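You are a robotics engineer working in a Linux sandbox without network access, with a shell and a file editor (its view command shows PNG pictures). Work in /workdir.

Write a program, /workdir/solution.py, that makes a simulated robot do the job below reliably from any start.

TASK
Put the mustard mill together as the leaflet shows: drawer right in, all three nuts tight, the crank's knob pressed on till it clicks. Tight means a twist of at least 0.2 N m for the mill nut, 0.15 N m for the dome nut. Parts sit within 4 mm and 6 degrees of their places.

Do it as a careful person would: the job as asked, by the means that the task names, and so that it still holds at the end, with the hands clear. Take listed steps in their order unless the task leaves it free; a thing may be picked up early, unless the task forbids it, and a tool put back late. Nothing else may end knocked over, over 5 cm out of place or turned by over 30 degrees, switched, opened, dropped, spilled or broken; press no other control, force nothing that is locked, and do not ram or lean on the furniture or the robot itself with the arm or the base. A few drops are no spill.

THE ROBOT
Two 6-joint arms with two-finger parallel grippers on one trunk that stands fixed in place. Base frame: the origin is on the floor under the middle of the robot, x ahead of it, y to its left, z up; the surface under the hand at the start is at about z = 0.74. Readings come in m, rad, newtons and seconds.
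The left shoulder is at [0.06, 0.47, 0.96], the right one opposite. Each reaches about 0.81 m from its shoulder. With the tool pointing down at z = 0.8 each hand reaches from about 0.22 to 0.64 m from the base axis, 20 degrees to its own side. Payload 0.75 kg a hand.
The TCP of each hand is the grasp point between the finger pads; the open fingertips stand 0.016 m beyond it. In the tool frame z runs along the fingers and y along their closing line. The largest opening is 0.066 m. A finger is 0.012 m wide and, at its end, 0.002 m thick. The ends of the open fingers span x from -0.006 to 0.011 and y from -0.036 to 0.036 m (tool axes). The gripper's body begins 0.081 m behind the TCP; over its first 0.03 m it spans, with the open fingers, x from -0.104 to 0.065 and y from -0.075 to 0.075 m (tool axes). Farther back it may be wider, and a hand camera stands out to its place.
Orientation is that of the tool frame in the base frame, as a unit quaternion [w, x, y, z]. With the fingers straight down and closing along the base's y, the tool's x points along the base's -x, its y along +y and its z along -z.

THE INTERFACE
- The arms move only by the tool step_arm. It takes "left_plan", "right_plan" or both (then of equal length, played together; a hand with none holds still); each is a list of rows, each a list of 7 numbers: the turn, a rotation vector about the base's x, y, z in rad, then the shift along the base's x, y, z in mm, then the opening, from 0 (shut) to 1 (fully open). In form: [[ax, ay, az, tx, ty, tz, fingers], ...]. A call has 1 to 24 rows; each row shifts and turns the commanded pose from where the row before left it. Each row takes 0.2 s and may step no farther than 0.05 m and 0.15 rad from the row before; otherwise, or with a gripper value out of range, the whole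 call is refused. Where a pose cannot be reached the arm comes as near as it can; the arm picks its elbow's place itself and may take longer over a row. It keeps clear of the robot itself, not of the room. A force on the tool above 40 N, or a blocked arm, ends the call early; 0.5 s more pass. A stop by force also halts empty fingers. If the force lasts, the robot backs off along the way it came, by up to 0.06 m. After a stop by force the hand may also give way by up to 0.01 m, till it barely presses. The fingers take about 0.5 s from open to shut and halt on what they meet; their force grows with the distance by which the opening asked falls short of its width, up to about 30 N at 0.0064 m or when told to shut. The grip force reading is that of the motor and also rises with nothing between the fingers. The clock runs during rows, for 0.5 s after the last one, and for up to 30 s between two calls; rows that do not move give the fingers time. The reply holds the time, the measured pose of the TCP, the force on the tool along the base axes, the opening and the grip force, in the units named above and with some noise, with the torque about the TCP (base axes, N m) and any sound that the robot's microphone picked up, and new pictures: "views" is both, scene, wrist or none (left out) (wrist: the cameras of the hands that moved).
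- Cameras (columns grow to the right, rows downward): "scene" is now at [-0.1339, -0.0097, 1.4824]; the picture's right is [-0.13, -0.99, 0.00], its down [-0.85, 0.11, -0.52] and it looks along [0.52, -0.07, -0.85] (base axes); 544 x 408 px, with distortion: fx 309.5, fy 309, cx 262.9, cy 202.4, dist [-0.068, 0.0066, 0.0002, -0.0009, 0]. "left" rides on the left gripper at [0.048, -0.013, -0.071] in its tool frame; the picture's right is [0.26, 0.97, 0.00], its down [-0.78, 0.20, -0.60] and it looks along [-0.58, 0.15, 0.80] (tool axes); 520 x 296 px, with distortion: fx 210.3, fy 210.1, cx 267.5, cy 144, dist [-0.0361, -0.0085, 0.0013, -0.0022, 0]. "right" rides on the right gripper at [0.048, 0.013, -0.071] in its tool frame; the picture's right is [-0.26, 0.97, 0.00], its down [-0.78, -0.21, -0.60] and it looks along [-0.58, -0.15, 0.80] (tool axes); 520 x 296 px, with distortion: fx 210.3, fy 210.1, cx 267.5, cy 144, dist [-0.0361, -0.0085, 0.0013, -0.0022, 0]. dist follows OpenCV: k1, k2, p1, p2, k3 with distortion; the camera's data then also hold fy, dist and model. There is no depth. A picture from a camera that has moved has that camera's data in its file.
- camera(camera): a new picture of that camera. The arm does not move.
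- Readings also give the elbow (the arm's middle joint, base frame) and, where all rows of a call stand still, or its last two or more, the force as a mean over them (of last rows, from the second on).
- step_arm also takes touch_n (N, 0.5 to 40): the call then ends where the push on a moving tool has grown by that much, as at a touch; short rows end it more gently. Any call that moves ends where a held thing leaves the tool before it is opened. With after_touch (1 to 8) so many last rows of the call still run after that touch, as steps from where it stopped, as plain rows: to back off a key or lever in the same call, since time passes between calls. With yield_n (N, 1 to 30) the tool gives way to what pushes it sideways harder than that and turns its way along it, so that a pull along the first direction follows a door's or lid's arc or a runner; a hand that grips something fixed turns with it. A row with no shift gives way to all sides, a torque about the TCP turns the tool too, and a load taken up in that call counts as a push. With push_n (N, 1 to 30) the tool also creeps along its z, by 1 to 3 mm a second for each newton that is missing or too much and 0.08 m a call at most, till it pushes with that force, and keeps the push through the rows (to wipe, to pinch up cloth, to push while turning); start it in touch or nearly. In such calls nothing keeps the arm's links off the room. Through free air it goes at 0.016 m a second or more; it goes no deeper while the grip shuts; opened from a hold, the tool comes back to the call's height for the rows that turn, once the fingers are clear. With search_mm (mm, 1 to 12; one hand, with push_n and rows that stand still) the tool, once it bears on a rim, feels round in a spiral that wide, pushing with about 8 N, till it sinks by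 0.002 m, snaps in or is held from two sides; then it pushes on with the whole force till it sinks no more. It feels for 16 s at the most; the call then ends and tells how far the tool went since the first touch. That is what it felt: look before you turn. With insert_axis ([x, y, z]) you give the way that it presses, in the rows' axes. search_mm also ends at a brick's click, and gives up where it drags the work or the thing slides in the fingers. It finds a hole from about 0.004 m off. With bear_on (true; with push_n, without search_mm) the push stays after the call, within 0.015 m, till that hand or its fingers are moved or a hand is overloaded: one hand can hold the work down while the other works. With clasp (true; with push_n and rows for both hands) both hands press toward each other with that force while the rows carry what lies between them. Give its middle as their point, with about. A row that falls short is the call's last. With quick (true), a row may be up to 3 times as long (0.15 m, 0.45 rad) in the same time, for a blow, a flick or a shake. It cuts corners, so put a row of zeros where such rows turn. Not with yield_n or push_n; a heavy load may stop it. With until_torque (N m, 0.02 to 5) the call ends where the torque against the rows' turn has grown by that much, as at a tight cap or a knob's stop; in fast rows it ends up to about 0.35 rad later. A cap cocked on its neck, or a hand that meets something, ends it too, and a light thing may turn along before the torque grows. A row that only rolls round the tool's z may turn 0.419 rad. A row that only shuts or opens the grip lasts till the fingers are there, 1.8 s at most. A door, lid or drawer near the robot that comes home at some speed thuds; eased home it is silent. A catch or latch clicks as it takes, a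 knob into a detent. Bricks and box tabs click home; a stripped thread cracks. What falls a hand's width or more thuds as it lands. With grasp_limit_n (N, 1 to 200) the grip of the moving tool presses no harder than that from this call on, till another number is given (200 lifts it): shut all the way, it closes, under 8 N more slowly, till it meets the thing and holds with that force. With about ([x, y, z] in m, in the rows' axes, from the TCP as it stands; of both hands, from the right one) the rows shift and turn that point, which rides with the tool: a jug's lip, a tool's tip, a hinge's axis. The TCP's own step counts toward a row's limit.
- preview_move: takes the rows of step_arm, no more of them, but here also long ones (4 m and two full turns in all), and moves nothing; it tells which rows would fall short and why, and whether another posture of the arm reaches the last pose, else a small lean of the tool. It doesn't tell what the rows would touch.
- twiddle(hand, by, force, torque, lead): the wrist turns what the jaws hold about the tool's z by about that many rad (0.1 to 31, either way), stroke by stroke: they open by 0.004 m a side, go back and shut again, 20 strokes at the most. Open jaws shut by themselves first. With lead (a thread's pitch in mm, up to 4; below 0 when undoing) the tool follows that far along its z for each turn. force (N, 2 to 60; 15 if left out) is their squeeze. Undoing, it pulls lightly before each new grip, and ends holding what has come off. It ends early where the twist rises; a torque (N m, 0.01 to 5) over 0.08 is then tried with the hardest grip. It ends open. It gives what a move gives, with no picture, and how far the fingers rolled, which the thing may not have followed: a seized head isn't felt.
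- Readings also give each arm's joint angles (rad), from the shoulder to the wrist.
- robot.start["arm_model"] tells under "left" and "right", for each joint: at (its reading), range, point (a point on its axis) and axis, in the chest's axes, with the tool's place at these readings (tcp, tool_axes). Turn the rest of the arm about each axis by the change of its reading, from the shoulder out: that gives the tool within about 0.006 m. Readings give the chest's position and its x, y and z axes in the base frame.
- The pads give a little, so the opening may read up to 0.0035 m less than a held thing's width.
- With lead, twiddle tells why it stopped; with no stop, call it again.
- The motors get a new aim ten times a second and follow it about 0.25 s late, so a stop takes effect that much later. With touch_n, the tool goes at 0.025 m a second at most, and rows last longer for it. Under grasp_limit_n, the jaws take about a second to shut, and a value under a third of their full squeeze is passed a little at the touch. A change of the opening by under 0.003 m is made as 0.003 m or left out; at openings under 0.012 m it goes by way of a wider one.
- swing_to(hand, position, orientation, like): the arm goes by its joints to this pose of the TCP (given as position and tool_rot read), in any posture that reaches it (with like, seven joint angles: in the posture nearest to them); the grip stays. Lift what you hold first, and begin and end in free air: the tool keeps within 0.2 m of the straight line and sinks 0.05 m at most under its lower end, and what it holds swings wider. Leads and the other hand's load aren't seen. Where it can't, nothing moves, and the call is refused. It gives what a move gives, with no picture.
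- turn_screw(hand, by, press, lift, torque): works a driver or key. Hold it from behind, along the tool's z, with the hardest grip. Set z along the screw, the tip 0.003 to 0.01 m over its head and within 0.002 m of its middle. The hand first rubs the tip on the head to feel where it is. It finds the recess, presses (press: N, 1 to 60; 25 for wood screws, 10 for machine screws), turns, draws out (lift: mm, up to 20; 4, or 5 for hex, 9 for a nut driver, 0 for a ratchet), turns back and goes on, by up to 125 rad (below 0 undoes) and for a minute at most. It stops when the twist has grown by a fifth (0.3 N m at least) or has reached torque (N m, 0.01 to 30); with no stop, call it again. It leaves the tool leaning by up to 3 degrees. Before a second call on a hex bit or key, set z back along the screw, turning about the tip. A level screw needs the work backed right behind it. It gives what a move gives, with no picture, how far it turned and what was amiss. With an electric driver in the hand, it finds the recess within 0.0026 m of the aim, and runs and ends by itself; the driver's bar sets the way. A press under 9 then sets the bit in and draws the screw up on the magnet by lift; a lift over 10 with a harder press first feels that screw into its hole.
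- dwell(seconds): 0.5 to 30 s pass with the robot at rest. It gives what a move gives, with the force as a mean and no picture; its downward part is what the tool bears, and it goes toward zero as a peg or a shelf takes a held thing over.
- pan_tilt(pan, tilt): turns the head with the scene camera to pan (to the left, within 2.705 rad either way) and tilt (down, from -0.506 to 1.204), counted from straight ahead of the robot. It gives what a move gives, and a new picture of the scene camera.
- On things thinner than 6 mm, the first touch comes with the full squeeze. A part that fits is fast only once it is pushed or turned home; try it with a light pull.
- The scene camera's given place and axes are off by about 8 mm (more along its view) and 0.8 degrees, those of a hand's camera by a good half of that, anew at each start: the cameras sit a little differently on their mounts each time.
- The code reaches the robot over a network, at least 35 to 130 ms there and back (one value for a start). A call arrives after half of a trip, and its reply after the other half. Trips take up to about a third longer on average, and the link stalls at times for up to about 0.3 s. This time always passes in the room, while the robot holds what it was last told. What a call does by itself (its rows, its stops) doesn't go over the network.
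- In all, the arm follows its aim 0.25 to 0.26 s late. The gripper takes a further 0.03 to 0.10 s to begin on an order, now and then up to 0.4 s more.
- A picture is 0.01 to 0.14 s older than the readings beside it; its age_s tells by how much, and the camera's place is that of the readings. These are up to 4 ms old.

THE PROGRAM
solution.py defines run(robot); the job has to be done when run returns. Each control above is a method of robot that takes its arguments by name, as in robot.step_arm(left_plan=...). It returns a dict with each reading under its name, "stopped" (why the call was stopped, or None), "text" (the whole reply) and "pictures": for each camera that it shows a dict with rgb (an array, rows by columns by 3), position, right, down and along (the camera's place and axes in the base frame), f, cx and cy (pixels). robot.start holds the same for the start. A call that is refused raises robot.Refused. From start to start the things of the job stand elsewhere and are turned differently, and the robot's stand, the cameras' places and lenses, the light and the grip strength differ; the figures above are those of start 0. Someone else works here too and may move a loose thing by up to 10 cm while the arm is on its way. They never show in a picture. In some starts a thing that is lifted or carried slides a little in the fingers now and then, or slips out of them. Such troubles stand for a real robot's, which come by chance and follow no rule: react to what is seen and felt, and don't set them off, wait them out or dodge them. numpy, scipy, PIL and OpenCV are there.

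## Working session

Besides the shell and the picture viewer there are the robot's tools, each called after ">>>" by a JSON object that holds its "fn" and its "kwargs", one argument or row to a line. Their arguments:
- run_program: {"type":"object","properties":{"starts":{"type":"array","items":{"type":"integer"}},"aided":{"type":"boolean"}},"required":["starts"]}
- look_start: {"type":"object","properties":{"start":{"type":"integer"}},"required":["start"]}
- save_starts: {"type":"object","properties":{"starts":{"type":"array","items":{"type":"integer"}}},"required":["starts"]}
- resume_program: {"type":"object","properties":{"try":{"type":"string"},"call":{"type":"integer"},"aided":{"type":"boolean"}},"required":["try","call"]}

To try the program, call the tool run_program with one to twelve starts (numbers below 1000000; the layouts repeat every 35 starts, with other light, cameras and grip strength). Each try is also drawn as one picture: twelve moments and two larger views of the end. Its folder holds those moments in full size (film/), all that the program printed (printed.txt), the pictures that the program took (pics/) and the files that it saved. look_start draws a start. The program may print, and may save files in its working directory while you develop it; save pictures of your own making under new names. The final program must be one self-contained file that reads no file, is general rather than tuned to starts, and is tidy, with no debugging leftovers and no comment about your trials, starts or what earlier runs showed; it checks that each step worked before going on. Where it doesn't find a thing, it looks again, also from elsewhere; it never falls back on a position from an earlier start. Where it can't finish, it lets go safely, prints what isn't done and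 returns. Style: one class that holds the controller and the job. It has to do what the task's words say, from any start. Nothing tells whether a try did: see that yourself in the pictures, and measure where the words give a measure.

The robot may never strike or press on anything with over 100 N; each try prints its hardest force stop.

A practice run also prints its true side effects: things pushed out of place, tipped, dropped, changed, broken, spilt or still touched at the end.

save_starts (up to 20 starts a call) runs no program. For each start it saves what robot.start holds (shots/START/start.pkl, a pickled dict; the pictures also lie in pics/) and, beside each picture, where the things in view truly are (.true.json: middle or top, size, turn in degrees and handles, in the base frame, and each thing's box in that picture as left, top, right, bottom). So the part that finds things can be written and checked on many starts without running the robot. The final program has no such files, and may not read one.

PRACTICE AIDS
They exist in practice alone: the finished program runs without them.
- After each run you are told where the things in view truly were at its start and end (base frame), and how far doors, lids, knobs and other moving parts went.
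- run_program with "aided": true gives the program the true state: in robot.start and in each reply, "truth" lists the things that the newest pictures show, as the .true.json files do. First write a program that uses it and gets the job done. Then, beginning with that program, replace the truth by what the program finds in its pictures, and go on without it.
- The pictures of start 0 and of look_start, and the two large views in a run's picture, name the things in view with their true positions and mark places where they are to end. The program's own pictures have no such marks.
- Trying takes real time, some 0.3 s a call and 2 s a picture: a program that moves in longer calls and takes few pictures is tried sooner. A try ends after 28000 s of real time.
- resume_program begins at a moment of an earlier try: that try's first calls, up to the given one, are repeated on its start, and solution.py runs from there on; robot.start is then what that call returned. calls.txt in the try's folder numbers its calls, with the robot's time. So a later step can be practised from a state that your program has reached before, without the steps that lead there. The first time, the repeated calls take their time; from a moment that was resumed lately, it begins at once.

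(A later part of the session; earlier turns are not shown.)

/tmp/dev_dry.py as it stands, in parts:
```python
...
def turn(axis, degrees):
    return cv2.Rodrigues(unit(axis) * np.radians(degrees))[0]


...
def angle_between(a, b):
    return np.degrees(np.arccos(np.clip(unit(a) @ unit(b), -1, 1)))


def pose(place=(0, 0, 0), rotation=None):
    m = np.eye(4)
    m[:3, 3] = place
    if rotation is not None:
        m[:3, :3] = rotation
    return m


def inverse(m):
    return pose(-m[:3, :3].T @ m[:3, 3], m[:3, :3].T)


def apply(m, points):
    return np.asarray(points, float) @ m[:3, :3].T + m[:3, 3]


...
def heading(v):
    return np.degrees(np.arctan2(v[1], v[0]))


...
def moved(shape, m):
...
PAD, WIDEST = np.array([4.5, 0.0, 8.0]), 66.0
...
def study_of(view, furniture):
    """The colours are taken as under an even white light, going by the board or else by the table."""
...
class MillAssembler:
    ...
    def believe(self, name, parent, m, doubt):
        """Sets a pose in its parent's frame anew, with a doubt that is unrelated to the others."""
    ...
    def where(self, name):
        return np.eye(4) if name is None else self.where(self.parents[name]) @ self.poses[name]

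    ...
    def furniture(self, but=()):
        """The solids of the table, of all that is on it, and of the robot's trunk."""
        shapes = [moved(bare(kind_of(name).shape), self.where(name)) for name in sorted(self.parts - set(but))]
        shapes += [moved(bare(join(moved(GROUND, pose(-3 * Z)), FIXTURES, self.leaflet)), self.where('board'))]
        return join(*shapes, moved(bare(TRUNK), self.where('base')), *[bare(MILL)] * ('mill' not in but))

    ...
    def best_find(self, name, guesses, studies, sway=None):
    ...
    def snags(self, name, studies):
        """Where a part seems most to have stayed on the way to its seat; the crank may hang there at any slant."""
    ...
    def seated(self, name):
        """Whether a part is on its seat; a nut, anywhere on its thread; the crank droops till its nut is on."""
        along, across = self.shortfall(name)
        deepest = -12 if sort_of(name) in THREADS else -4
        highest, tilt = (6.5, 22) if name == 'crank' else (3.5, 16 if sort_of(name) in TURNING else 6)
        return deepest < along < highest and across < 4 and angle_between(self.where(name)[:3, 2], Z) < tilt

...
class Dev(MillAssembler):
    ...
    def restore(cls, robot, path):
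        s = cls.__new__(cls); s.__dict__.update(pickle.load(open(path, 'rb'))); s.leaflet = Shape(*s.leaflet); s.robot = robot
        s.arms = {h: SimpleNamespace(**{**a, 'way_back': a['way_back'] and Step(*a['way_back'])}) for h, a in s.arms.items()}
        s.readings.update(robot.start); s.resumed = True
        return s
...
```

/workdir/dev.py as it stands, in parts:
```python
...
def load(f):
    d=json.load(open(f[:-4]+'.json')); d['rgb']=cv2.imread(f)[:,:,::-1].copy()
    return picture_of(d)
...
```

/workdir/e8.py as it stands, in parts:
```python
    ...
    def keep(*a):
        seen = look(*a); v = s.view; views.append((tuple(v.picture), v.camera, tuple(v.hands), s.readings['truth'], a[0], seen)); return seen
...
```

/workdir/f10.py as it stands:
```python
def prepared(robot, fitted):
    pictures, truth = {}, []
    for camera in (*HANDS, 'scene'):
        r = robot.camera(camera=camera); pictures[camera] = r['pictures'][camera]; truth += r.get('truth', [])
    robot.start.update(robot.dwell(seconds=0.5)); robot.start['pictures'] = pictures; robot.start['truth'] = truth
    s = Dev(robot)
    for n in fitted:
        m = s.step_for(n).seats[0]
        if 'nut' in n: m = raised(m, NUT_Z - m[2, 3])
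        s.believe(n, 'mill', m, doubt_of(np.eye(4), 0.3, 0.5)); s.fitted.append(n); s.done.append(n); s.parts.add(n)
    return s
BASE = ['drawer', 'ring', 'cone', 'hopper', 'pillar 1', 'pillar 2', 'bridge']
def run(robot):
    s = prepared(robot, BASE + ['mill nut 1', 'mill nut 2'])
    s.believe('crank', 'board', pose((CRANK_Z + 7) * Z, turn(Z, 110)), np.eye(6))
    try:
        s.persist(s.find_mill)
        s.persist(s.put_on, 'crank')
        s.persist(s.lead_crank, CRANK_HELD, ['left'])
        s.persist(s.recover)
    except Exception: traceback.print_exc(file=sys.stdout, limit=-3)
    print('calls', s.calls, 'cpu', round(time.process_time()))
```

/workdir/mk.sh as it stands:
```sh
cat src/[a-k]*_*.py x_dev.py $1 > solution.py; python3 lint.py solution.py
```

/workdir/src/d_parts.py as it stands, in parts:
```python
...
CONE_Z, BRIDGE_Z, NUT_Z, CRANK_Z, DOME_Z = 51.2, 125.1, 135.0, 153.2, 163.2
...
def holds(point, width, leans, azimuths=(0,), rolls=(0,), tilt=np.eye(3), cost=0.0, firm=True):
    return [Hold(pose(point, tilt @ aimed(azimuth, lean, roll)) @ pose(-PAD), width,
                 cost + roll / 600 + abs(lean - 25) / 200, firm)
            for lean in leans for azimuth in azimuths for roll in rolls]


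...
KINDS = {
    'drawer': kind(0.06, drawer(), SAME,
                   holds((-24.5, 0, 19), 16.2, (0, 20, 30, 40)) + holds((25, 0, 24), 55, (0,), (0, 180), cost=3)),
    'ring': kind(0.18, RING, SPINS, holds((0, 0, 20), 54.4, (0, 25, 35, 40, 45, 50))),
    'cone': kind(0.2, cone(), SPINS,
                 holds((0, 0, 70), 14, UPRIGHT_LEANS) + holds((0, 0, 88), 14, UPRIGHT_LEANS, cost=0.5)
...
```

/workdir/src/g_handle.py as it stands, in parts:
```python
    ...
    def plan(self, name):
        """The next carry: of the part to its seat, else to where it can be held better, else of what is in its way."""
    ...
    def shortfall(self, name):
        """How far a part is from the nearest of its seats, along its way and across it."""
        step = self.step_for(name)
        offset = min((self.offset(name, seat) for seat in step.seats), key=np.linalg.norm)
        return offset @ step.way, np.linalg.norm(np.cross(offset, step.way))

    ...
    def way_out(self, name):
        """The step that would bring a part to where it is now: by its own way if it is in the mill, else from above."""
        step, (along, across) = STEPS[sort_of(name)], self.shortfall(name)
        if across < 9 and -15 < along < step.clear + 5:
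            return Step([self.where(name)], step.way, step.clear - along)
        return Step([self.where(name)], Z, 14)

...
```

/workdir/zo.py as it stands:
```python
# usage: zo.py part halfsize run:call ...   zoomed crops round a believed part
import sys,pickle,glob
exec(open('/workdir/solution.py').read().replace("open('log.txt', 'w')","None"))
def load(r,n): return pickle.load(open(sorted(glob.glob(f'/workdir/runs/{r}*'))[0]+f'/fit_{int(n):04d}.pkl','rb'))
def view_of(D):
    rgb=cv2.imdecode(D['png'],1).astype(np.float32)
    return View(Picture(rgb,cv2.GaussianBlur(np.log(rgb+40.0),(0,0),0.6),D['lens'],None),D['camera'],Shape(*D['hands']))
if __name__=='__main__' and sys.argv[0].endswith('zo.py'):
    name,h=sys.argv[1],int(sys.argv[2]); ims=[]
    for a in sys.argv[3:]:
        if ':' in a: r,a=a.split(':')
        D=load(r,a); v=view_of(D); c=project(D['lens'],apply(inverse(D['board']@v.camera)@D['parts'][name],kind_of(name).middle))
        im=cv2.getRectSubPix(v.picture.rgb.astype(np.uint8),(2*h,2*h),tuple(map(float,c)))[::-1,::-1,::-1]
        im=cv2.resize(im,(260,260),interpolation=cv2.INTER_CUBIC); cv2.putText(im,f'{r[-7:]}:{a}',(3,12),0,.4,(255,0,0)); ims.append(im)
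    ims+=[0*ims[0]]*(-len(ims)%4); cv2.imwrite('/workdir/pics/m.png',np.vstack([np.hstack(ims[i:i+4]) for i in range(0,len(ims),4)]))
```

>>> {"fn": "resume_program", "kwargs": {
  "try": "055_start161",
  "call": 407,
  "aided": true
}}

```text
start 161: the program ran to its end; ended at 2448 s after 982 calls; force stops 0; side effects: none; picture: runs/056_start161/film.png
truly, at the start (base frame, m): mill drawer middle [0.421, 0.145, 0.766], turned 94.0 degrees; grinding ring middle [0.356, -0.012, 0.761], turned -81.0 degrees; grinding cone middle [0.554, -0.179, 0.809], turned -72.0 degrees; brass hopper middle [0.592, 0.211, 0.773], turned -68.0 degrees; black pillar middle [0.785, -0.283, 0.769], turned 69.0 degrees; black pillar middle [0.587, -0.119, 0.777], turned 165.0 degrees; mill bridge middle [0.51, 0.273, 0.76], turned -90.0 degrees; red crank middle [0.383, 0.303, 0.761], turned -116.0 degrees; mill nut middle [0.476, -0.19, 0.755], turned 82.0 degrees; mill nut middle [0.467, -0.311, 0.755], turned -31.0 degrees; dome nut middle [0.343, -0.251, 0.757], turned 166.0 degrees; crank knob middle [0.379, -0.3, 0.761], turned -73.0 degrees; mill work board middle [0.49, -0.017, 0.752], turned -90.0 degrees; mill body middle [0.532, -0.017, 0.821], turned -90.0 degrees
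truly, at the end (base frame, m): mill drawer middle [0.536, -0.015, 0.778], turned -89.0 degrees; grinding ring middle [0.561, -0.015, 0.82], turned -92.0 degrees; grinding cone middle [0.56, -0.015, 0.86], turned -44.0 degrees; brass hopper middle [0.561, -0.016, 0.84], turned -125.0 degrees; black pillar middle [0.56, 0.038, 0.844], turned 149.0 degrees; black pillar middle [0.561, -0.069, 0.844], turned 164.0 degrees; mill bridge middle [0.56, -0.015, 0.878], turned -90.0 degrees; red crank middle [0.559, -0.053, 0.914], turned -92.0 degrees; mill nut middle [0.561, -0.069, 0.89], turned -34.0 degrees; mill nut middle [0.56, 0.039, 0.89], turned 175.0 degrees; dome nut middle [0.56, -0.015, 0.921], turned -35.0 degrees; crank knob middle [0.558, -0.093, 0.928], turned -152.0 degrees
Trouble: the mill nut 1 is not where it was.
The mustard mill is put together.
calls 978 cpu 155
```

```bash
cd /workdir; grep -E "FINDS|HOLE|INSPECT|PLAN|TROUBLE|MOVED|PASSED|width|JUMP|LEAD|REPLY" runs/056_start161/log.txt | cut -c1-230; cat dry_c.txt | sed -E 's/arc [lr][0-9]+:[0-9]+\|//g' | cut -c1-250
```

```text
[49 904s] FINDS crank 0.95 [-175  322   11] t1 y-117 | 0.59 [-179  316    9] t18 y61 | 0.58 [-170  335   11] t8 y-116 || None
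[49 904s] FINDS knob 1.24 [-181 -283   13] t90 y-163 | 1.16 [-181 -283   13] t90 y17 | 0.64 [-183 -288   12] t90 y148 || None
[49 904s] FINDS mill nut 1 1.09 [ -83 -174    6] t0 y-0 | 1.07 [ -96 -323   13] t90 y166 | 0.86 [ -99 -323   13] t90 y-2 || None
[49 904s] FINDS mill nut 2 1.07 [ -96 -323   13] t90 y166 | 0.86 [ -99 -323   13] t90 y-2 | 0.73 [ -96 -323   13] t90 y-60 || None
[49 904s] FINDS dome nut 1.11 [-217 -235   10] t0 y0 | 0.50 [108  11   1] t0 y-2 | 0.48 [72 -4  9] t0 y-0 || None
[49 904s] INSPECT crank
[55 934s] FINDS crank 1.04 [-175  320   12] t1 y-117 || None
[55 934s] FINDS crank 1.03 [-175  320   12] t2 y-117 || None
[55 934s] INSPECT knob
[60 950s] FINDS knob 1.27 [-180 -282   12] t90 y-164 || None
[60 950s] FINDS knob 1.14 [-179 -281   12] t90 y16 || None
[60 950s] HOLE [(np.float64(1.2650008151334144), np.float32(0.0)), (np.float64(1.1433953660290088), np.float64(-0.073794068949098))]
[60 950s] FINDS knob 1.26 [-180 -282   12] t90 y-164 || None
[60 950s] INSPECT mill nut 2
[65 964s] FINDS mill nut 2 1.21 [ -96 -322   11] t90 y169 || None
[65 964s] FINDS mill nut 2 0.99 [ -99 -321   11] t90 y-13 || None
[65 964s] HOLE [(np.float64(1.2070609301176554), np.float32(0.0)), (np.float64(0.9898068972265426), np.float64(-0.033426062148006364))]
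[65 964s] FINDS mill nut 2 1.21 [ -96 -322   11] t90 y168 || None
[65 964s] PLAN mill nut 1 right mill [  0.  -54.3 142.5] cost 4.3 pick az 45 lean 45 place az 60 lean 45
[68 975s] TROUBLE the mill nut 1 is not where it was ['put_on:2042', 'move:2210', 'move:1638', 'pick:1530']
[89 1022s] FINDS mill nut 1 1.09 [-148 -191    7] t0 y0 | 0.76 [-143 -194   13] t90 y165 | 0.71 [-145 -190   13] t90 y-151 || None
[89 1022s] PLAN mill nut 1 right mill [  0.  -54.3 142.5] cost 3.3 pick az 120 lean 35 place az 30 lean 35
[101 1044s] width 24.8
[115 1066s] PASSED mill nut 1 4 calls 6
[120 1070s] MOVED None [0.  0.7]
[317 1399s] PLAN mill nut 2 right mill [  0.   54.3 142.5] cost 8.0 pick az -17 lean 10 place az 30 lean 80
[329 1445s] width 24.1
[343 1470s] PASSED mill nut 2 4 calls 6
[348 1474s] MOVED None [0.2 0.8]
[530 1791s] PLAN crank left mill [  0.    0.  153.2] cost 8.4 pick az 34 lean 50 place az -40 lean 52
[540 1805s] width 23.8
[553 1826s] PASSED crank 19 calls 6
[559 1832s] PASSED crank 8 calls 6
[564 1836s] MOVED None [1.8 0.3]
[564 1836s] PLAN dome nut right mill [  0.    0.  170.2] cost 3.8 pick az -59 lean 45 place az 30 lean 45
[577 1864s] width 24.5
[591 1884s] PASSED dome nut 4 calls 6
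[596 1889s] MOVED None [0.5 0.6]
[596 1889s] LEAD ('left', 45, 0) 15.707234385482973 15
[890 2301s] LEAD ('left', 45, 0) 21.774794341496776 42
[905 2326s] LEAD ('right', 45, 0) 22.711974291161535 22
[924 2362s] PLAN knob right crank [ -2.8 -78.4 163.2] cost 2.8 pick az 48 lean 1 place az 43 lean 90
[934 2378s] width 24.8
[948 2403s] PASSED knob 16 calls 6
[954 2408s] MOVED None [0.8 0.8]
[959 2422s] opening 0 calls 1 width 0.0 force 26.1
[967 2430s] REPLY {'heard': 'snap'}
bash: line 52: setsid: command not found
```

```bash
cd /workdir && export OMP_NUM_THREADS=1 BUILD=/tmp/dev_dry.py; (nohup nice python3 t_dry.py $(seq 0 34) > dry_c.txt 2>&1 &) ; sh mk.sh f10.py
```

```text
(no output)
```

>>> {"fn": "resume_program", "kwargs": {
  "try": "055_start143",
  "call": 929,
  "aided": true
}}

```text
start 143: the program ran to its end; ended at 2004 s after 83 calls; force stops 0; side effects: none; picture: runs/057_start143/film.png
truly, at the start (base frame, m): mill drawer middle [0.347, 0.088, 0.766], turned 49.0 degrees; grinding ring middle [0.316, -0.121, 0.761], turned 43.0 degrees; grinding cone middle [0.524, -0.384, 0.809], turned 52.0 degrees; brass hopper middle [0.551, 0.232, 0.773], turned -31.0 degrees; black pillar middle [0.563, -0.299, 0.777], turned 134.0 degrees; black pillar middle [0.667, -0.338, 0.769], turned 165.0 degrees; mill bridge middle [0.46, 0.223, 0.76], turned -90.0 degrees; red crank middle [0.356, 0.229, 0.765], turned 162.0 degrees; mill nut middle [0.417, -0.277, 0.755], turned 47.0 degrees; mill nut middle [0.398, -0.394, 0.755], turned -31.0 degrees; dome nut middle [0.365, -0.252, 0.757], turned 114.0 degrees; crank knob middle [0.295, -0.404, 0.761], turned 23.0 degrees; mill work board middle [0.44, -0.067, 0.752],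 turned -90.0 degrees; mill body middle [0.482, -0.067, 0.821], turned -90.0 degrees
truly, at the end (base frame, m): mill drawer middle [0.487, -0.067, 0.778], turned -90.0 degrees; grinding ring middle [0.511, -0.068, 0.82], turned -92.0 degrees; grinding cone middle [0.51, -0.068, 0.86], turned 59.0 degrees; brass hopper middle [0.511, -0.069, 0.84], turned -108.0 degrees; black pillar middle [0.512, -0.122, 0.844], turned -109.0 degrees; black pillar middle [0.511, -0.013, 0.844], turned -61.0 degrees; mill bridge middle [0.511, -0.067, 0.878], turned -89.0 degrees; red crank middle [0.491, -0.033, 0.906], turned 119.0 degrees; mill nut middle [0.511, -0.121, 0.89], turned 77.0 degrees; mill nut middle [0.511, -0.013, 0.89], turned 99.0 degrees; dome nut middle [0.365, -0.252, 0.757], turned 114.0 degrees; crank knob middle [0.297, -0.403, 0.761], turned 23.0 degrees
calls 79 cpu 43
```

```bash
cd /workdir; grep -vE "   at " runs/057_start143/log.txt | cut -c1-230 | tail -45; cat dry_c.txt | sed -E 's/arc [lr][0-9]+:[0-9]+\|//g' | cut -c1-250
```

```text
[8 1814s] look l left 0.93/154 0.1mm 0.3d; mill 0.65/544 3.9mm 0.6d; board 0.92/24 0.7mm 0.2d
[11 1825s] look r right 0.94/153 5.3mm 0.4d; mill 0.56/699 6.0mm 5.4d; board 0.78/19 0.3mm 0.3d
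[13 1831s] look r right 0.95/153 0.1mm 0.1d; mill 0.55/699 3.8mm 0.7d; board 0.96/26 0.2mm 0.1d
[13 1831s] MILL [512.4 -68.9 749.3] None
[13 1831s] CHECKPOINT mill call 13 shots 4 cpu 10
[13 1831s] INSPECT crank
[14 1838s] post True right az 90 lean 30 back 90
[15 1838s] look r right 0.87/148 0.3mm 0.1d; mill 0.48/131 1.7mm 0.2d; board 0.93/26 0.9mm 0.5d
[16 1843s] post True right az 15 lean 30 back 90
[17 1843s] look r right 0.88/153 0.1mm 0.1d; mill 0.52/388 1.5mm 0.7d; board 0.94/26 0.9mm 0.3d
[17 1843s] FINDS crank 0.92 [-33  24 160] t16 y145 | 0.79 [-29  26 153] t24 y139 | 0.64 [-22  34 137] t29 y131 || None
[17 1843s] FINDS crank 0.91 [-33  24 160] t16 y144 || None
[19 1853s] look r right 0.94/153 0.1mm 0.1d; mill 0.62/579 1.7mm 0.2d; board 0.89/53 1.9mm 0.3d
[21 1858s] look l left 0.94/154 0.1mm 0.1d; mill 0.67/399 1.3mm 0.2d; board 0.97/34 1.0mm 0.3d
[23 1862s] look r right 0.91/153 0.1mm 0.1d; mill 0.62/375 2.3mm 0.2d; board 0.90/38 1.2mm 0.3d
[26 1871s] look r right 0.86/153 0.1mm 0.1d; mill 0.56/671 0.6mm 0.7d; board 0.82/29 0.6mm 0.3d
[28 1877s] look l left 0.93/154 0.0mm 0.1d; mill 0.64/477 1.3mm 0.3d; board 0.96/49 1.1mm 0.3d
[30 1882s] look r right 0.91/153 0.1mm 0.1d; mill 0.59/316 1.1mm 0.2d; board 0.91/47 1.3mm 0.3d
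[32 1886s] look l left 0.95/154 0.1mm 0.1d; mill 0.67/359 0.7mm 0.2d; board 0.96/40 0.7mm 0.5d
[35 1893s] look l left 0.93/154 0.0mm 0.1d; mill 0.60/514 1.2mm 0.2d; board 0.93/18 0.1mm 0.1d
[37 1899s] look r right 0.95/153 0.1mm 0.1d; mill 0.63/272 2.5mm 0.1d; board 0.87/53 2.0mm 0.4d
[41 1911s] look r right 0.88/153 0.2mm 0.1d; mill 0.59/799 1.9mm 0.3d; board 0.86/29 0.6mm 0.4d
[43 1916s] look r right 0.88/153 0.1mm 0.1d; mill 0.59/300 2.1mm 0.5d; board 0.80/14 0.9mm 0.2d
[45 1921s] look l left 0.94/154 0.1mm 0.1d; mill 0.65/435 2.3mm 0.2d; board 0.90/33 1.5mm 0.3d
[48 1931s] look l left 0.87/154 0.1mm 0.1d; mill 0.70/297 1.6mm 0.2d; board 0.98/15 0.3mm 0.1d
[50 1935s] look r right 0.92/153 0.1mm 0.1d; mill 0.62/499 1.0mm 0.1d; board 0.84/45 1.2mm 0.4d
[52 1940s] look l left 0.96/154 0.2mm 0.1d; mill 0.71/263 0.9mm 0.0d; board 0.96/53 0.6mm 0.3d
[54 1943s] look r right 0.87/153 0.2mm 0.1d; mill 0.62/411 1.0mm 0.3d; board 0.94/28 0.3mm 0.2d
[54 1943s] FINDS knob 1.05 [-214 -335   12] t90 y113 | 1.02 [-214 -337   12] t90 y-67 | 0.68 [-217 -342   13] t90 y-1 || None
[54 1943s] FINDS dome nut 1.01 [-145 -186    9] t0 y0 || None
[54 1943s] INSPECT knob
[56 1960s] post True right az 120 lean 30 back 90
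[57 1960s] look r right 0.84/153 0.1mm 0.2d; mill 0.72/31 1.0mm 0.1d; board 0.92/19 0.6mm 0.2d
[58 1966s] post True right az 49 lean 0 back 91
[59 1966s] look r right 0.91/153 0.1mm 0.1d; mill 0.62/59 1.1mm 0.2d; board 0.89/20 1.7mm 0.2d
[59 1966s] FINDS knob 1.05 [-214 -335   11] t92 y112 || None
[59 1966s] FINDS knob 1.21 [-214 -335   10] t92 y-67 || None
[59 1966s] HOLE [(np.float64(1.052427108672259), np.float64(-0.1265456301429135)), (np.float64(1.2061893528238192), np.float32(0.0))]
[59 1966s] FINDS knob 1.21 [-214 -335   10] t93 y-67 || None
[59 1966s] CHECKPOINT found59 call 59 shots 24 cpu 41
[59 1966s] CHECKPOINT crank call 59 shots 24 cpu 41
[59 1966s] LEAD ('left', 70, 0) 9.724495944947048 9
[63 1979s] look l left 0.95/150 0.2mm 0.1d; mill 0.65/290 1.6mm 0.7d; crank 0.72/121 1.1mm 0.4d
[66 1982s] look l left 0.96/150 0.2mm 0.1d; mill 0.72/324 0.4mm 0.3d; crank 0.69/125 0.2mm 0.6d
[70 1987s] look l left 0.96/147 0.1mm 0.1d; mill 0.71/234 1.5mm 0.2d; crank 0.62/118 3.4mm 4.5d
0 [510 -67] 3625 CRANK l mill 10.0 pick 77/45 place -50/45|lead l45,0:13/12|lead l45,0:18/40|lead r45,-30:18/24|lead r45,0:9/8|press r[30, 15]:2.7 28s OK
1 [560 -17] 3606 nopost drawer|CRANK l board 12.6 pick 0/0 place 0/0|CRANK l mill 7.9 pick -60/52 place -40/52|lead l70,15:4/3|lead l45,0:19/40|lead r45,-15:24/23|press r[30, 25]:4.6 26s OK
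2 [ 510 -117] 3768 CRANK l board 9.6 pick 13/6 place 0/0|CRANK r mill 6.3 pick 120/25 place 20/25|lead l45,-15:15/15|lead r45,30:18/39|lead r70,30:15/23|lead r45,0:11/10|press r[285, 0]:1.4 29s OK
3 [510 -67] 3730 CRANK l board 14.1 pick 72/23 place 0/0|CRANK r mill 7.0 pick 120/38 place 20/38|lead l45,0:16/15|lead l45,0:18/40|lead r45,-30:18/24|lead r45,0:9/8|press r[30, 15]:2.7 27s OK
4 [560 -17] 3519 nopost drawer|CRANK l mill 8.9 pick 33/52 place -40/52|lead l45,0:16/15|lead l45,0:20/40|lead r45,-15:23/22|press r[30, 25]:4.6 24s OK
5 [560 -17] 3485 CRANK l mill 8.1 pick -29/52 place -40/52|lead l45,0:16/15|lead l45,0:20/40|lead r45,-15:23/22|press r[30, 25]:4.6 22s OK
6 [ 460 -117] 3652 nopost drawer|CRANK l mill 9.6 pick 61/47 place -60/52|lead l45,0:11/10|lead r45,30:20/40|lead r70,30:15/22|lead r45,0:10/9|press r[30, 0]:0.8 33s OK
7 [510 -17] 3639 CRANK l mill 7.0 pick -177/45 place -50/45|lead l45,0:14/13|lead l45,0:21/40|lead r45,-15:22/21|press r[45, 15]:3.5 29s OK
8 [560 -17] 3494 nopost drawer|CRANK l mill 6.8 pick 123/48 place -40/52|lead l45,0:16/15|lead l45,0:20/40|lead r45,-15:23/22|press r[30, 25]:4.6 21s OK
9 [560 -17] 3498 CRANK l mill 7.0 pick -95/46 place -40/52|lead l70,15:4/3|lead l45,0:19/40|lead r45,-15:24/23|press r[30, 25]:4.6 21s OK
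10 [560 -17] 3568 nopost drawer|CRANK l mill 6.7 pick 113/48 place -40/52|lead l45,0:16/15|lead l45,0:20/40|lead r45,-15:23/22|press r[30, 25]:4.6 26s OK
11 [ 510 -117] 4088 CRANK l board 10.5 pick -106/11 place 0/0|CRANK r mill 6.3 pick 120/25 place 20/25|lead l45,-15:15/15|lead r45,30:18/39|lead r70,30:15/23|lead r45,0:11/10|press r[285, 0]:1.4 33s OK
12 [ 510 -117] 3799 CRANK l board 10.1 pick -61/7 place 0/0|CRANK r mill 6.3 pick -60/25 place 20/25|lead l45,-15:15/15|lead r45,30:18/39|lead r70,30:15/23|lead r45,0:11/10|press r[285, 0]:1.4 30s OK
13 [510 -67] 3505 CRANK l mill 8.9 pick 163/47 place -50/52|lead l45,0:13/12|lead l45,0:18/40|lead r45,-30:18/24|lead r45,0:9/8|press r[30, 15]:2.7 26s OK
14 [560 -17] 3638 CRANK l mill 12.4 pick 114/45 place -40/45|lead l70,15:4/3|lead l45,0:19/40|lead r45,-15:24/23|press r[30, 25]:4.6 23s OK
15 [560 -17] 3725 CRANK l mill 6.5 pick -6/52 place -40/52|lead l70,15:4/3|lead l45,0:19/40|lead r45,-15:24/23|press r[30, 25]:4.6 24s OK
16 [ 510 -167] 4031 CRANK l board 10.6 pick 0/0 place 0/0|CRANK r mill 5.9 pick -62/0 place 0/0|lead l45,-30:11/13|lead r45,15:19/38|lead r70,15:15/21|lead r58,0:9/8|press r[30, 0]:1.0 34s OK
17 [560 -17] 3491 CRANK l mill 10.1 pick -158/45 place -40/45|lead l45,0:16/15|lead l45,0:20/40|lead r45,-15:23/22|press r[30, 25]:4.6 23s OK
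18 [560 -17] 3458 nopost drawer|CRANK l mill 5.3 pick 60/52 place -40/52|lead l45,0:16/15|lead l45,0:20/40|lead r45,-15:23/22|press r[30, 25]:4.6 23s OK
19 [560 -17] 3591 CRANK l mill 5.9 pick -33/57 place -40/52|lead l70,15:4/3|lead l45,0:19/40|lead r45,-15:24/23|press r[30, 25]:4.6 25s OK
20 [ 410 -167] 3831 CRANK l board 8.3 pick -109/6 place 0/0|CRANK r mill 5.0 pick -37/0 place 0/0|lead l45,-15:15/15|lead r45,15:22/39|lead r70,15:13/19|lead r70,-15:9/8|press r[30, 0]:0.7 39s OK
21 [560 -17] 3719 CRANK l mill 9.6 pick 34/52 place -40/52|lead l45,0:16/15|lead l45,0:20/40|lead r45,-15:23/22|press r[30, 25]:4.6 29s OK
22 [560 -17] 3421 CRANK l mill 8.9 pick -5/47 place -40/52|lead l45,0:16/15|lead l45,0:20/40|lead r45,-15:23/22|press r[30, 25]:4.6 23s OK
23 [560 -17] 3521 nopost drawer|CRANK l mill 9.2 pick 28/45 place -40/52|lead l45,0:16/15|lead l45,0:20/40|lead r45,-15:23/22|press r[30, 25]:4.6 24s OK
24 [510 -67] 3815 CRANK l board 11.8 pick 0/0 place 0/0|CRANK r mill 6.8 pick 120/38 place 20/38|lead l45,0:16/15|lead l45,0:18/40|lead r45,-30:18/24|lead r45,0:9/8|press r[30, 15]:2.7 30s OK
25 [560 -17] 3538 nopost drawer|CRANK l mill 11.1 pick -124/45 place -40/45|lead l70,15:4/3|lead l45,0:19/40|lead r45,-15:24/23|press r[30, 25]:4.6 26s OK
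26 [560 -67] 3790 CRANK l board 13.8 pick 0/0 place 0/0|CRANK r mill 8.5 pick 120/38 place 20/38|lead l45,0:16/15|lead l45,0:16/40|lead r45,0:27/26|press r[30, 25]:3.8 25s OK
27 [560 -17] 3698 CRANK l mill 8.0 pick 70/52 place -40/52|lead l45,0:16/15|lead l45,0:20/40|lead r45,-15:23/22|press r[30, 25]:4.6 28s OK
28 [560 -17] 3690 nopost drawer|CRANK l mill 6.9 pick 57/50 place -40/45|lead l45,0:16/15|lead l45,0:20/40|lead r45,-15:23/22|press r[30, 25]:4.6 27s OK
29 [560 -67] 3777 CRANK l board 13.2 pick 0/0 place 0/0|CRANK r mill 8.1 pick 120/38 place 20/38|lead l45,0:16/15|lead l45,0:16/40|lead r45,0:27/26|press r[30, 25]:3.8 28s OK
30 [560 -17] 3694 nopost drawer|CRANK l mill 5.1 pick 90/52 place -40/52|lead l45,0:16/15|lead l45,0:20/40|lead r45,-15:23/22|press r[30, 25]:4.6 27s OK
31 [ 510 -167] 3778 CRANK r mill 5.2 pick 42/40 place 80/45|lead l58,30:4/3|lead r45,30:18/40|lead r70,30:15/24|lead r45,0:12/11|press r[30, 0]:1.0 29s OK
32 [460 -17] 3642 CRANK l mill 6.1 pick 53/34 place -40/38|lead l70,15:4/3|lead l45,0:22/40|lead r45,-30:15/20|lead r45,0:8/7|press r[255, 0]:2.4 33s OK
33 [560 -17] 3639 CRANK l board 13.7 pick 26/17 place 0/0|CRANK l mill 7.9 pick -60/52 place -40/52|lead l70,15:4/3|lead l45,0:19/40|lead r45,-15:24/23|press r[30, 25]:4.6 27s OK
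34 [560 -17] 3597 CRANK l mill 8.0 pick -130/52 place -40/52|lead l45,0:16/15|lead l45,0:20/40|lead r45,-15:23/22|press r[30, 25]:4.6 23s OK
```

```bash
cd /workdir && ls -ld --time-style=full-iso runs/05[2-7]_* | awk '{print $7,$9}' | cut -c1-8,19- | tr '\n' ' '; python3 - <<'EOF'
import pickle,glob
for f in sorted(glob.glob('runs/057_start143/fit_*.pkl')):
    d=pickle.load(open(f,'rb'))
    for o in d['truth'] or []:
        if o['name']=='red crank': print(f[-8:-4],o['centre'],o['yaw'],o['tilt'], end=' | ')
EOF
python3 fits.py 057_start143 15 17 63 70; cat fits.py | head -20
```

```text
07:08:20 runs/052_start126 07:08:20 runs/052_start127 07:08:20 runs/052_start128 07:08:20 runs/052_start129 07:08:20 runs/052_start130 07:08:20 runs/052_start132 07:08:21 runs/052_start133 07:08:20 runs/052_start134 07:08:20 runs/052_start135 07:08:21 runs/052_start137 07:08:20 runs/052_start138 07:08:20 runs/052_start139 07:08:21 runs/053_start133 07:08:24 runs/054_start133 07:08:24 runs/054_start137 07:08:27 runs/055_start143 07:08:26 runs/055_start147 07:08:26 runs/055_start150 07:08:26 runs/055_start151 07:08:26 runs/055_start156 07:08:26 runs/055_start159 07:08:26 runs/055_start160 07:08:27 runs/055_start161 07:08:26 runs/055_start165 07:08:26 runs/055_start167 07:08:26 runs/055_start168 07:08:26 runs/055_start172 08:12:47 runs/056_start161 08:59:03 runs/057_start143 0006 [0.478, -0.044, 0.907] 144.0 16 | 0008 [0.478, -0.044, 0.907] 144.0 16 | 0011 [0.478, -0.044, 0.907] 144.0 16 | 0013 [0.478, -0.044, 0.907] 144.0 16 | 0015 [0.478, -0.044, 0.907] 144.0 16 | 0017 [0.478, -0.044, 0.907] 144.0 16 | 0019 [0.478, -0.044, 0.907] 144.0 16 | 0021 [0.478, -0.044, 0.907] 144.0 16 | 0023 [0.478, -0.044, 0.907] 144.0 16 | 0026 [0.478, -0.044, 0.907] 144.0 16 | 0028 [0.478, -0.044, 0.907]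 144.0 16 | 0030 [0.478, -0.044, 0.907] 144.0 16 | 0032 [0.478, -0.044, 0.907] 144.0 16 | 0035 [0.478, -0.044, 0.907] 144.0 16 | 0037 [0.478, -0.044, 0.907] 144.0 16 | 0041 [0.478, -0.044, 0.907] 144.0 16 | 0043 [0.478, -0.044, 0.907] 144.0 16 | 0045 [0.478, -0.044, 0.907] 144.0 16 | 0048 [0.478, -0.044, 0.907] 144.0 16 | 0050 [0.478, -0.044, 0.907] 144.0 16 | 0052 [0.478, -0.044, 0.907] 144.0 16 | 0054 [0.478, -0.044, 0.907] 144.0 16 | 0057 [0.478, -0.044, 0.907] 144.0 16 | 0059 [0.478, -0.044, 0.907] 144.0 16 | 0063 [0.478, -0.044, 0.907] 144.0 16 | 0066 [0.478, -0.044, 0.907] 144.0 16 | 0070 [0.49, -0.031, 0.906] 120.0 17 | # usage: fits.py run n1 n2 ... [-s scale] [-c cols] [-z x0,y0,x1,y1]
exec(open('/workdir/dev.py').read())
a=sys.argv[1:]; opt={'-s':'1.3','-c':'2','-z':None}
for k in opt:
    if k in a: i=a.index(k); opt[k]=a[i+1]; del a[i:i+2]
raw='-r' in a
if raw: a.remove('-r')
d=sorted(glob.glob(f'/workdir/runs/{a[0]}*'))[0]; ims=[]
for n in a[1:]:
    if ':' in n: r,n=n.split(':'); d=sorted(glob.glob(f'/workdir/runs/{r}*'))[0]
    D=pickle.load(open(f'{d}/fit_{int(n):04d}.pkl','rb')); rgb,dots,label=cv2.imdecode(D['png'],1),D['dots'] or [(np.zeros((0,2)),np.zeros(0))],D['label']
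    px=np.concatenate([p for p,f in dots]); f=np.concatenate([f for p,f in dots])
    if raw: px=px[:0]
    crop=None if opt['-z'] is None else tuple(map(int,opt['-z'].split(',')))
    ims.append(draw(Picture(rgb.astype(np.float32),None,None,None),px,s=float(opt['-s']),cols=[(0,255*min(1,2*x),255*min(1,2-2*x)) for x in f],crop=crop,flip=rgb.shape[0]<300,label=n+' '+label))
sheet(ims,int(opt['-c']))
```

```bash
cd /workdir && python3 fits.py 057_start143 15 17 63 70 -r -s 1.5; grep -n "def sheet" -A6 dev.py | grep -o "'[^']*png'"
```

```text
'/workdir/pics/m.png'
```

View /workdir/pics/m.png

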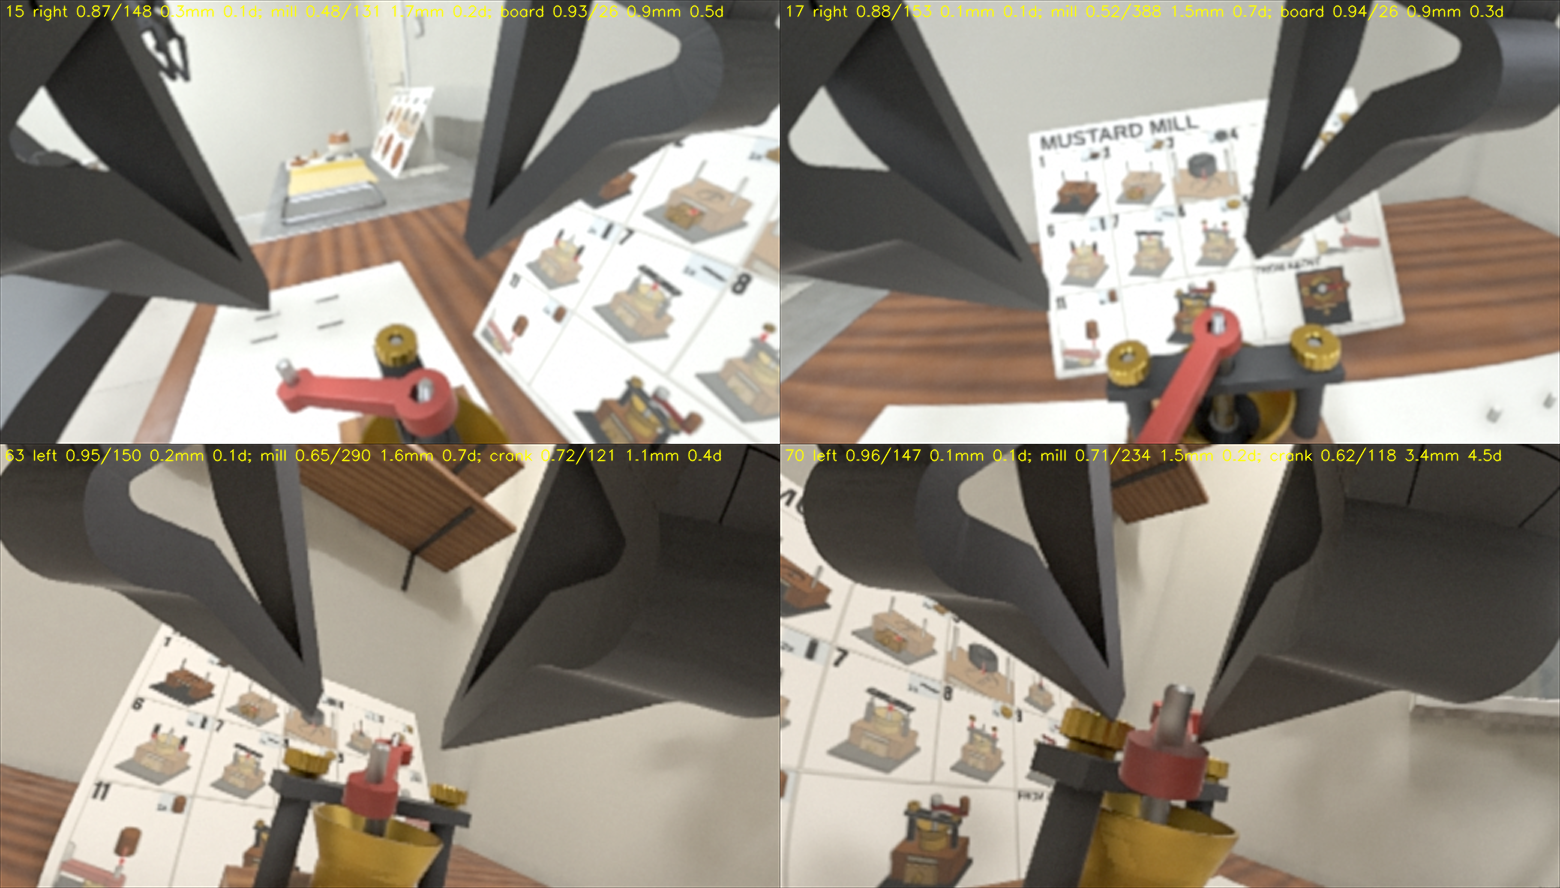

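```bash
cd /workdir && grep -H "MOVED crank" runs/0[34]*/log.txt | awk -F'[:|]' '{print $1,$3,$4}' | grep -vE "tilt ([0-9]|1[012]) +believed" | cut -c1-200; ls runs/049_start71 | grep -c fit_; ls runs/041_start48 | grep -c fit_; grep -E "TROUBLE|PLAN crank" runs/049_start71/log.txt runs/041_start48/log.txt | cut -c1-170 | head; cat t_i2.py | head -30
```

```text
runs/036_start3/log.txt  true [-21.  35. 159.] yaw 122.0 tilt 16   believed [-21.7  35.3 161.3] tilt 13.7 yaw 123 [4.3 0.7]
runs/037_start0/log.txt  true [-21.  33. 160.] yaw 122.0 tilt 13   believed [-22.1  33.  160.7] tilt 13.2 yaw 122 [3.4 0.4]
runs/037_start32/log.txt  true [-23.  35. 159.] yaw 125.0 tilt 16   believed [-25.4  33.7 168.7] tilt 3.5 yaw 127 [4.1 2.7]
runs/037_start7/log.txt  true [-31.  22. 159.] yaw 142.0 tilt 16   believed [-30.8  22.7 159.8] tilt 16.3 yaw 142 [4.6 1.1]
runs/041_start40/log.txt  true [-27.  33. 164.] yaw 133.0 tilt 14   believed [-26.4  32.8 164.6] tilt 13.7 yaw 132 [7.6 0.7]
runs/041_start46/log.txt  true [-33.  28. 159.] yaw 141.0 tilt 16   believed [-31.9  26.4 160. ] tilt 16.5 yaw 141 [4.9 0.4]
runs/041_start47/log.txt  true [-38.  18. 163.] yaw 155.0 tilt 14   believed [-36.3  16.9 164.3] tilt 14.4 yaw 155 [7.7 1.5]
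runs/041_start47/log.txt  true [-102.   14.   24.] yaw 87.0 tilt 90   believed [-26.   29.6 172.8] tilt 2.1 yaw 130 [6.3 0.2]
runs/041_start48/log.txt  true [-14.  49. 163.] yaw 120.0 tilt 15   believed [-15.   48.8 164. ] tilt 14.6 yaw 120 [7.5 0.9]
runs/041_start55/log.txt  true [-29.  28. 165.] yaw 144.0 tilt 13   believed [-31.   26.2 164.8] tilt 12.9 yaw 144 [7.  0.6]
623
674
runs/049_start71/log.txt:[883 1466s] PLAN crank left mill [  0.    0.  153.2] cost 9.7 pick az 10 lean 39 place az -45 lean 38
runs/049_start71/log.txt:[985 1644s] TROUBLE the crank does not go in ['put_on:1906', 'move:2056', 'move:1535', 'place:1511', 'pass_gate:2067', 'pass_gate:1495']
runs/049_start71/log.txt:[1015 1706s] PLAN crank left mill [  0.    0.  153.2] cost 10.0 pick az 29 lean 37 place az -40 lean 38
runs/049_start71/log.txt:[1044 1759s] TROUBLE the left arm stopped in row 15 (left hand): the held thing left the tool; the commanded pose is now the measured one ['put_o
runs/049_start71/log.txt:[1211 2168s] TROUBLE the crank cannot be found ['put_on:1896', 'find_parts:2041', 'find_parts:1859']
runs/049_start71/log.txt:[1382 2606s] TROUBLE the crank cannot be found ['put_on:1896', 'find_parts:2041', 'find_parts:1859']
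runs/049_start71/log.txt:[1546 3000s] TROUBLE the crank cannot be found ['put_on:1896', 'find_parts:2041', 'find_parts:1859']
runs/049_start71/log.txt:[1712 3438s] TROUBLE the crank cannot be found ['put_on:1896', 'find_parts:2041', 'find_parts:1859']
runs/049_start71/log.txt:[1887 3888s] TROUBLE the crank cannot be found ['put_on:1896', 'find_parts:2041', 'find_parts:1859']
runs/041_start48/log.txt:[592 1058s] TROUBLE the right arm fell short ['put_on:1877', 'move:2026', 'move:1518', 'pick:1420', 'travel:1274', 'drive:1165', 'send:1147']
import sys; sys.argv[0]='x'; exec(open('/workdir/zo.py').read())
for r,ns,after in (('036_start8',(69,71),75),('036_start3',(64,66),70)):
    vs=[view_of(load(r,n)) for n in ns]; D=load(r,after); m=inverse(D['board'])@D['parts']['knob']
    print(r,hole_shown(m,vs),hole_shown(m@turned_about((0,0,17),turn(Y,180)),vs))
LOG=sys.stdout
class R: start={}
import pickle
d=pickle.load(open('runs/036_start8/ck_found2391.pkl','rb')); s=Dev.restore(R,'runs/036_start8/ck_found2391.pkl')
print(s.where('knob')[:3,3],s.where('knob')[:3,2]*10)
ob=s.obstacles(['knob']); print('takings',{k:round(v[0],1) for k,v in s.takings('knob',s.where('knob'),ob).items()},'placings',{k:round(v[0],1) for k,v in s.placings('knob',s.step_for('knob'),ob).items()})
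t=time.time(); c=s.plan('knob'); print(c and (c.cost,c.hand,c.number,c.seat[:3,3],c.step.on),time.time()-t)
```

```bash
cd /workdir && for r in 036_start3 037_start32 037_start7 041_start46; do echo "$r: $(grep -c 'PLAN crank' runs/$r/log.txt) $(grep POINTED runs/$r/log.txt | tail -1 | cut -c1-90) $(tail -2 runs/$r/printed.txt | head -1)"; done; cat zo.py | head -12; ls runs/049_start71/ck_* | tail -8; cat > t_snag.py <<'EOF'
import sys; sys.argv[0]='x'; exec(open('/workdir/zo.py').read())
LOG=sys.stdout
class R: start={}
for r,first in (('049_start71',1045),('041_start48',None)):
    cks=sorted(glob.glob(f'runs/{r}/ck_millnut*.pkl'),key=lambda p:pickle.load(open(p,'rb'))['calls'])
    s=Dev.restore(R,cks[-1])
    for a in s.arms.values(): a.returns=0
    ns=sorted(int(p[-8:-4]) for p in glob.glob(f'runs/{r}/fit_*.pkl'))[-250:]
    Ds=[load(r,n) for n in ns]
    o=[o for D in Ds for o in D['truth'] or [] if o['name']=='red crank'][-1]; print(r,np.array(o['centre'])*1000-s.axis,o['yaw'],o['tilt'])
    target=np.array(o['centre'])*1000-s.axis
    def quality(D):
        p=apply(inverse(D['camera']),target); return np.linalg.norm(p)+1000*(abs(p[0])>0.6*p[2] or abs(p[1])>0.45*p[2])
    best=sorted(Ds,key=quality)[:8]
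    for i,j in ((0,1),(2,5),(3,7)):
        s.believe('crank','board',pose((CRANK_Z+7)*Z,turn(Z,110)),np.eye(6))
        views=[view_of(best[i]),view_of(best[j])]; print([round(quality(best[k])) for k in (i,j)],[v.camera[:3,3].round() for v in views])
        studies=[study_of(v, moved(s.furniture(['crank']), inverse(s.where('board')))) for v in views]
        t=time.time(); g=s.snags('crank',studies); print(time.time()-t,[(m[2,3].round(),round(heading(m[:3,0])),round(angle_between(m[:3,2],Z))) for m in g])
        f=s.best_find('crank',g,studies,6); f=s.best_find('crank',[f.pose],studies,3); print(f.pose[:3,3])
        if f.score>0.7: keep=f
    s.believe('crank','board',keep.pose,keep.doubt); print('seated',s.seated('crank'),s.shortfall('crank'))
    c=s.plan('crank'); print(c and (c.name,c.cost,c.hand,apply(KINDS['crank'].holds[c.number].tool,PAD),c.seat[:3,3],c.step.on), s.way_out('crank')[1:])
EOF
OMP_NUM_THREADS=1 python3 t_snag.py 2>&1 | cut -c1-200
```

```text
036_start3: 3 [2021 2989s] POINTED crank: true [  2. -37. 166.] yaw -92.0 tilt 0 | believed [  1.  -37.2 The mustard mill is put together.
037_start32: 3 [1370 2343s] POINTED crank: true [ -1. -37. 166.] yaw -92.0 tilt 0 | believed [ -0.8 -37.7 The mustard mill is put together.
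037_start7: 2 [1469 2469s] POINTED crank: true [  0. -40. 166.] yaw -92.0 tilt 0 | believed [  0.3 -39.3 The mustard mill is put together.
041_start46: 2  Trouble: the right arm is out of reach.
# usage: zo.py part halfsize run:call ...   zoomed crops round a believed part
import sys,pickle,glob
exec(open('/workdir/solution.py').read().replace("open('log.txt', 'w')","None"))
def load(r,n): return pickle.load(open(sorted(glob.glob(f'/workdir/runs/{r}*'))[0]+f'/fit_{int(n):04d}.pkl','rb'))
def view_of(D):
    rgb=cv2.imdecode(D['png'],1).astype(np.float32)
    return View(Picture(rgb,cv2.GaussianBlur(np.log(rgb+40.0),(0,0),0.6),D['lens'],None),D['camera'],Shape(*D['hands']))
if __name__=='__main__' and sys.argv[0].endswith('zo.py'):
    name,h=sys.argv[1],int(sys.argv[2]); ims=[]
    for a in sys.argv[3:]:
        if ':' in a: r,a=a.split(':')
        D=load(r,a); v=view_of(D); c=project(D['lens'],apply(inverse(D['board']@v.camera)@D['parts'][name],kind_of(name).middle))
runs/049_start71/ck_moved310.pkl
runs/049_start71/ck_moved365.pkl
runs/049_start71/ck_moved402.pkl
runs/049_start71/ck_moved428.pkl
runs/049_start71/ck_moved676.pkl
runs/049_start71/ck_pillar1.pkl
runs/049_start71/ck_pillar2.pkl
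runs/049_start71/ck_ring.pkl
Traceback (most recent call last):
  File "/workdir/t_snag.py", line 1, in <module>
    import sys; sys.argv[0]='x'; exec(open('/workdir/zo.py').read())
                                 ~~~~^^^^^^^^^^^^^^^^^^^^^^^^^^^^^^^
  File "<string>", line 3, in <module>
  File "<string>", line 2128, in <module>
AttributeError: 'NoneType' object has no attribute 'name'
```

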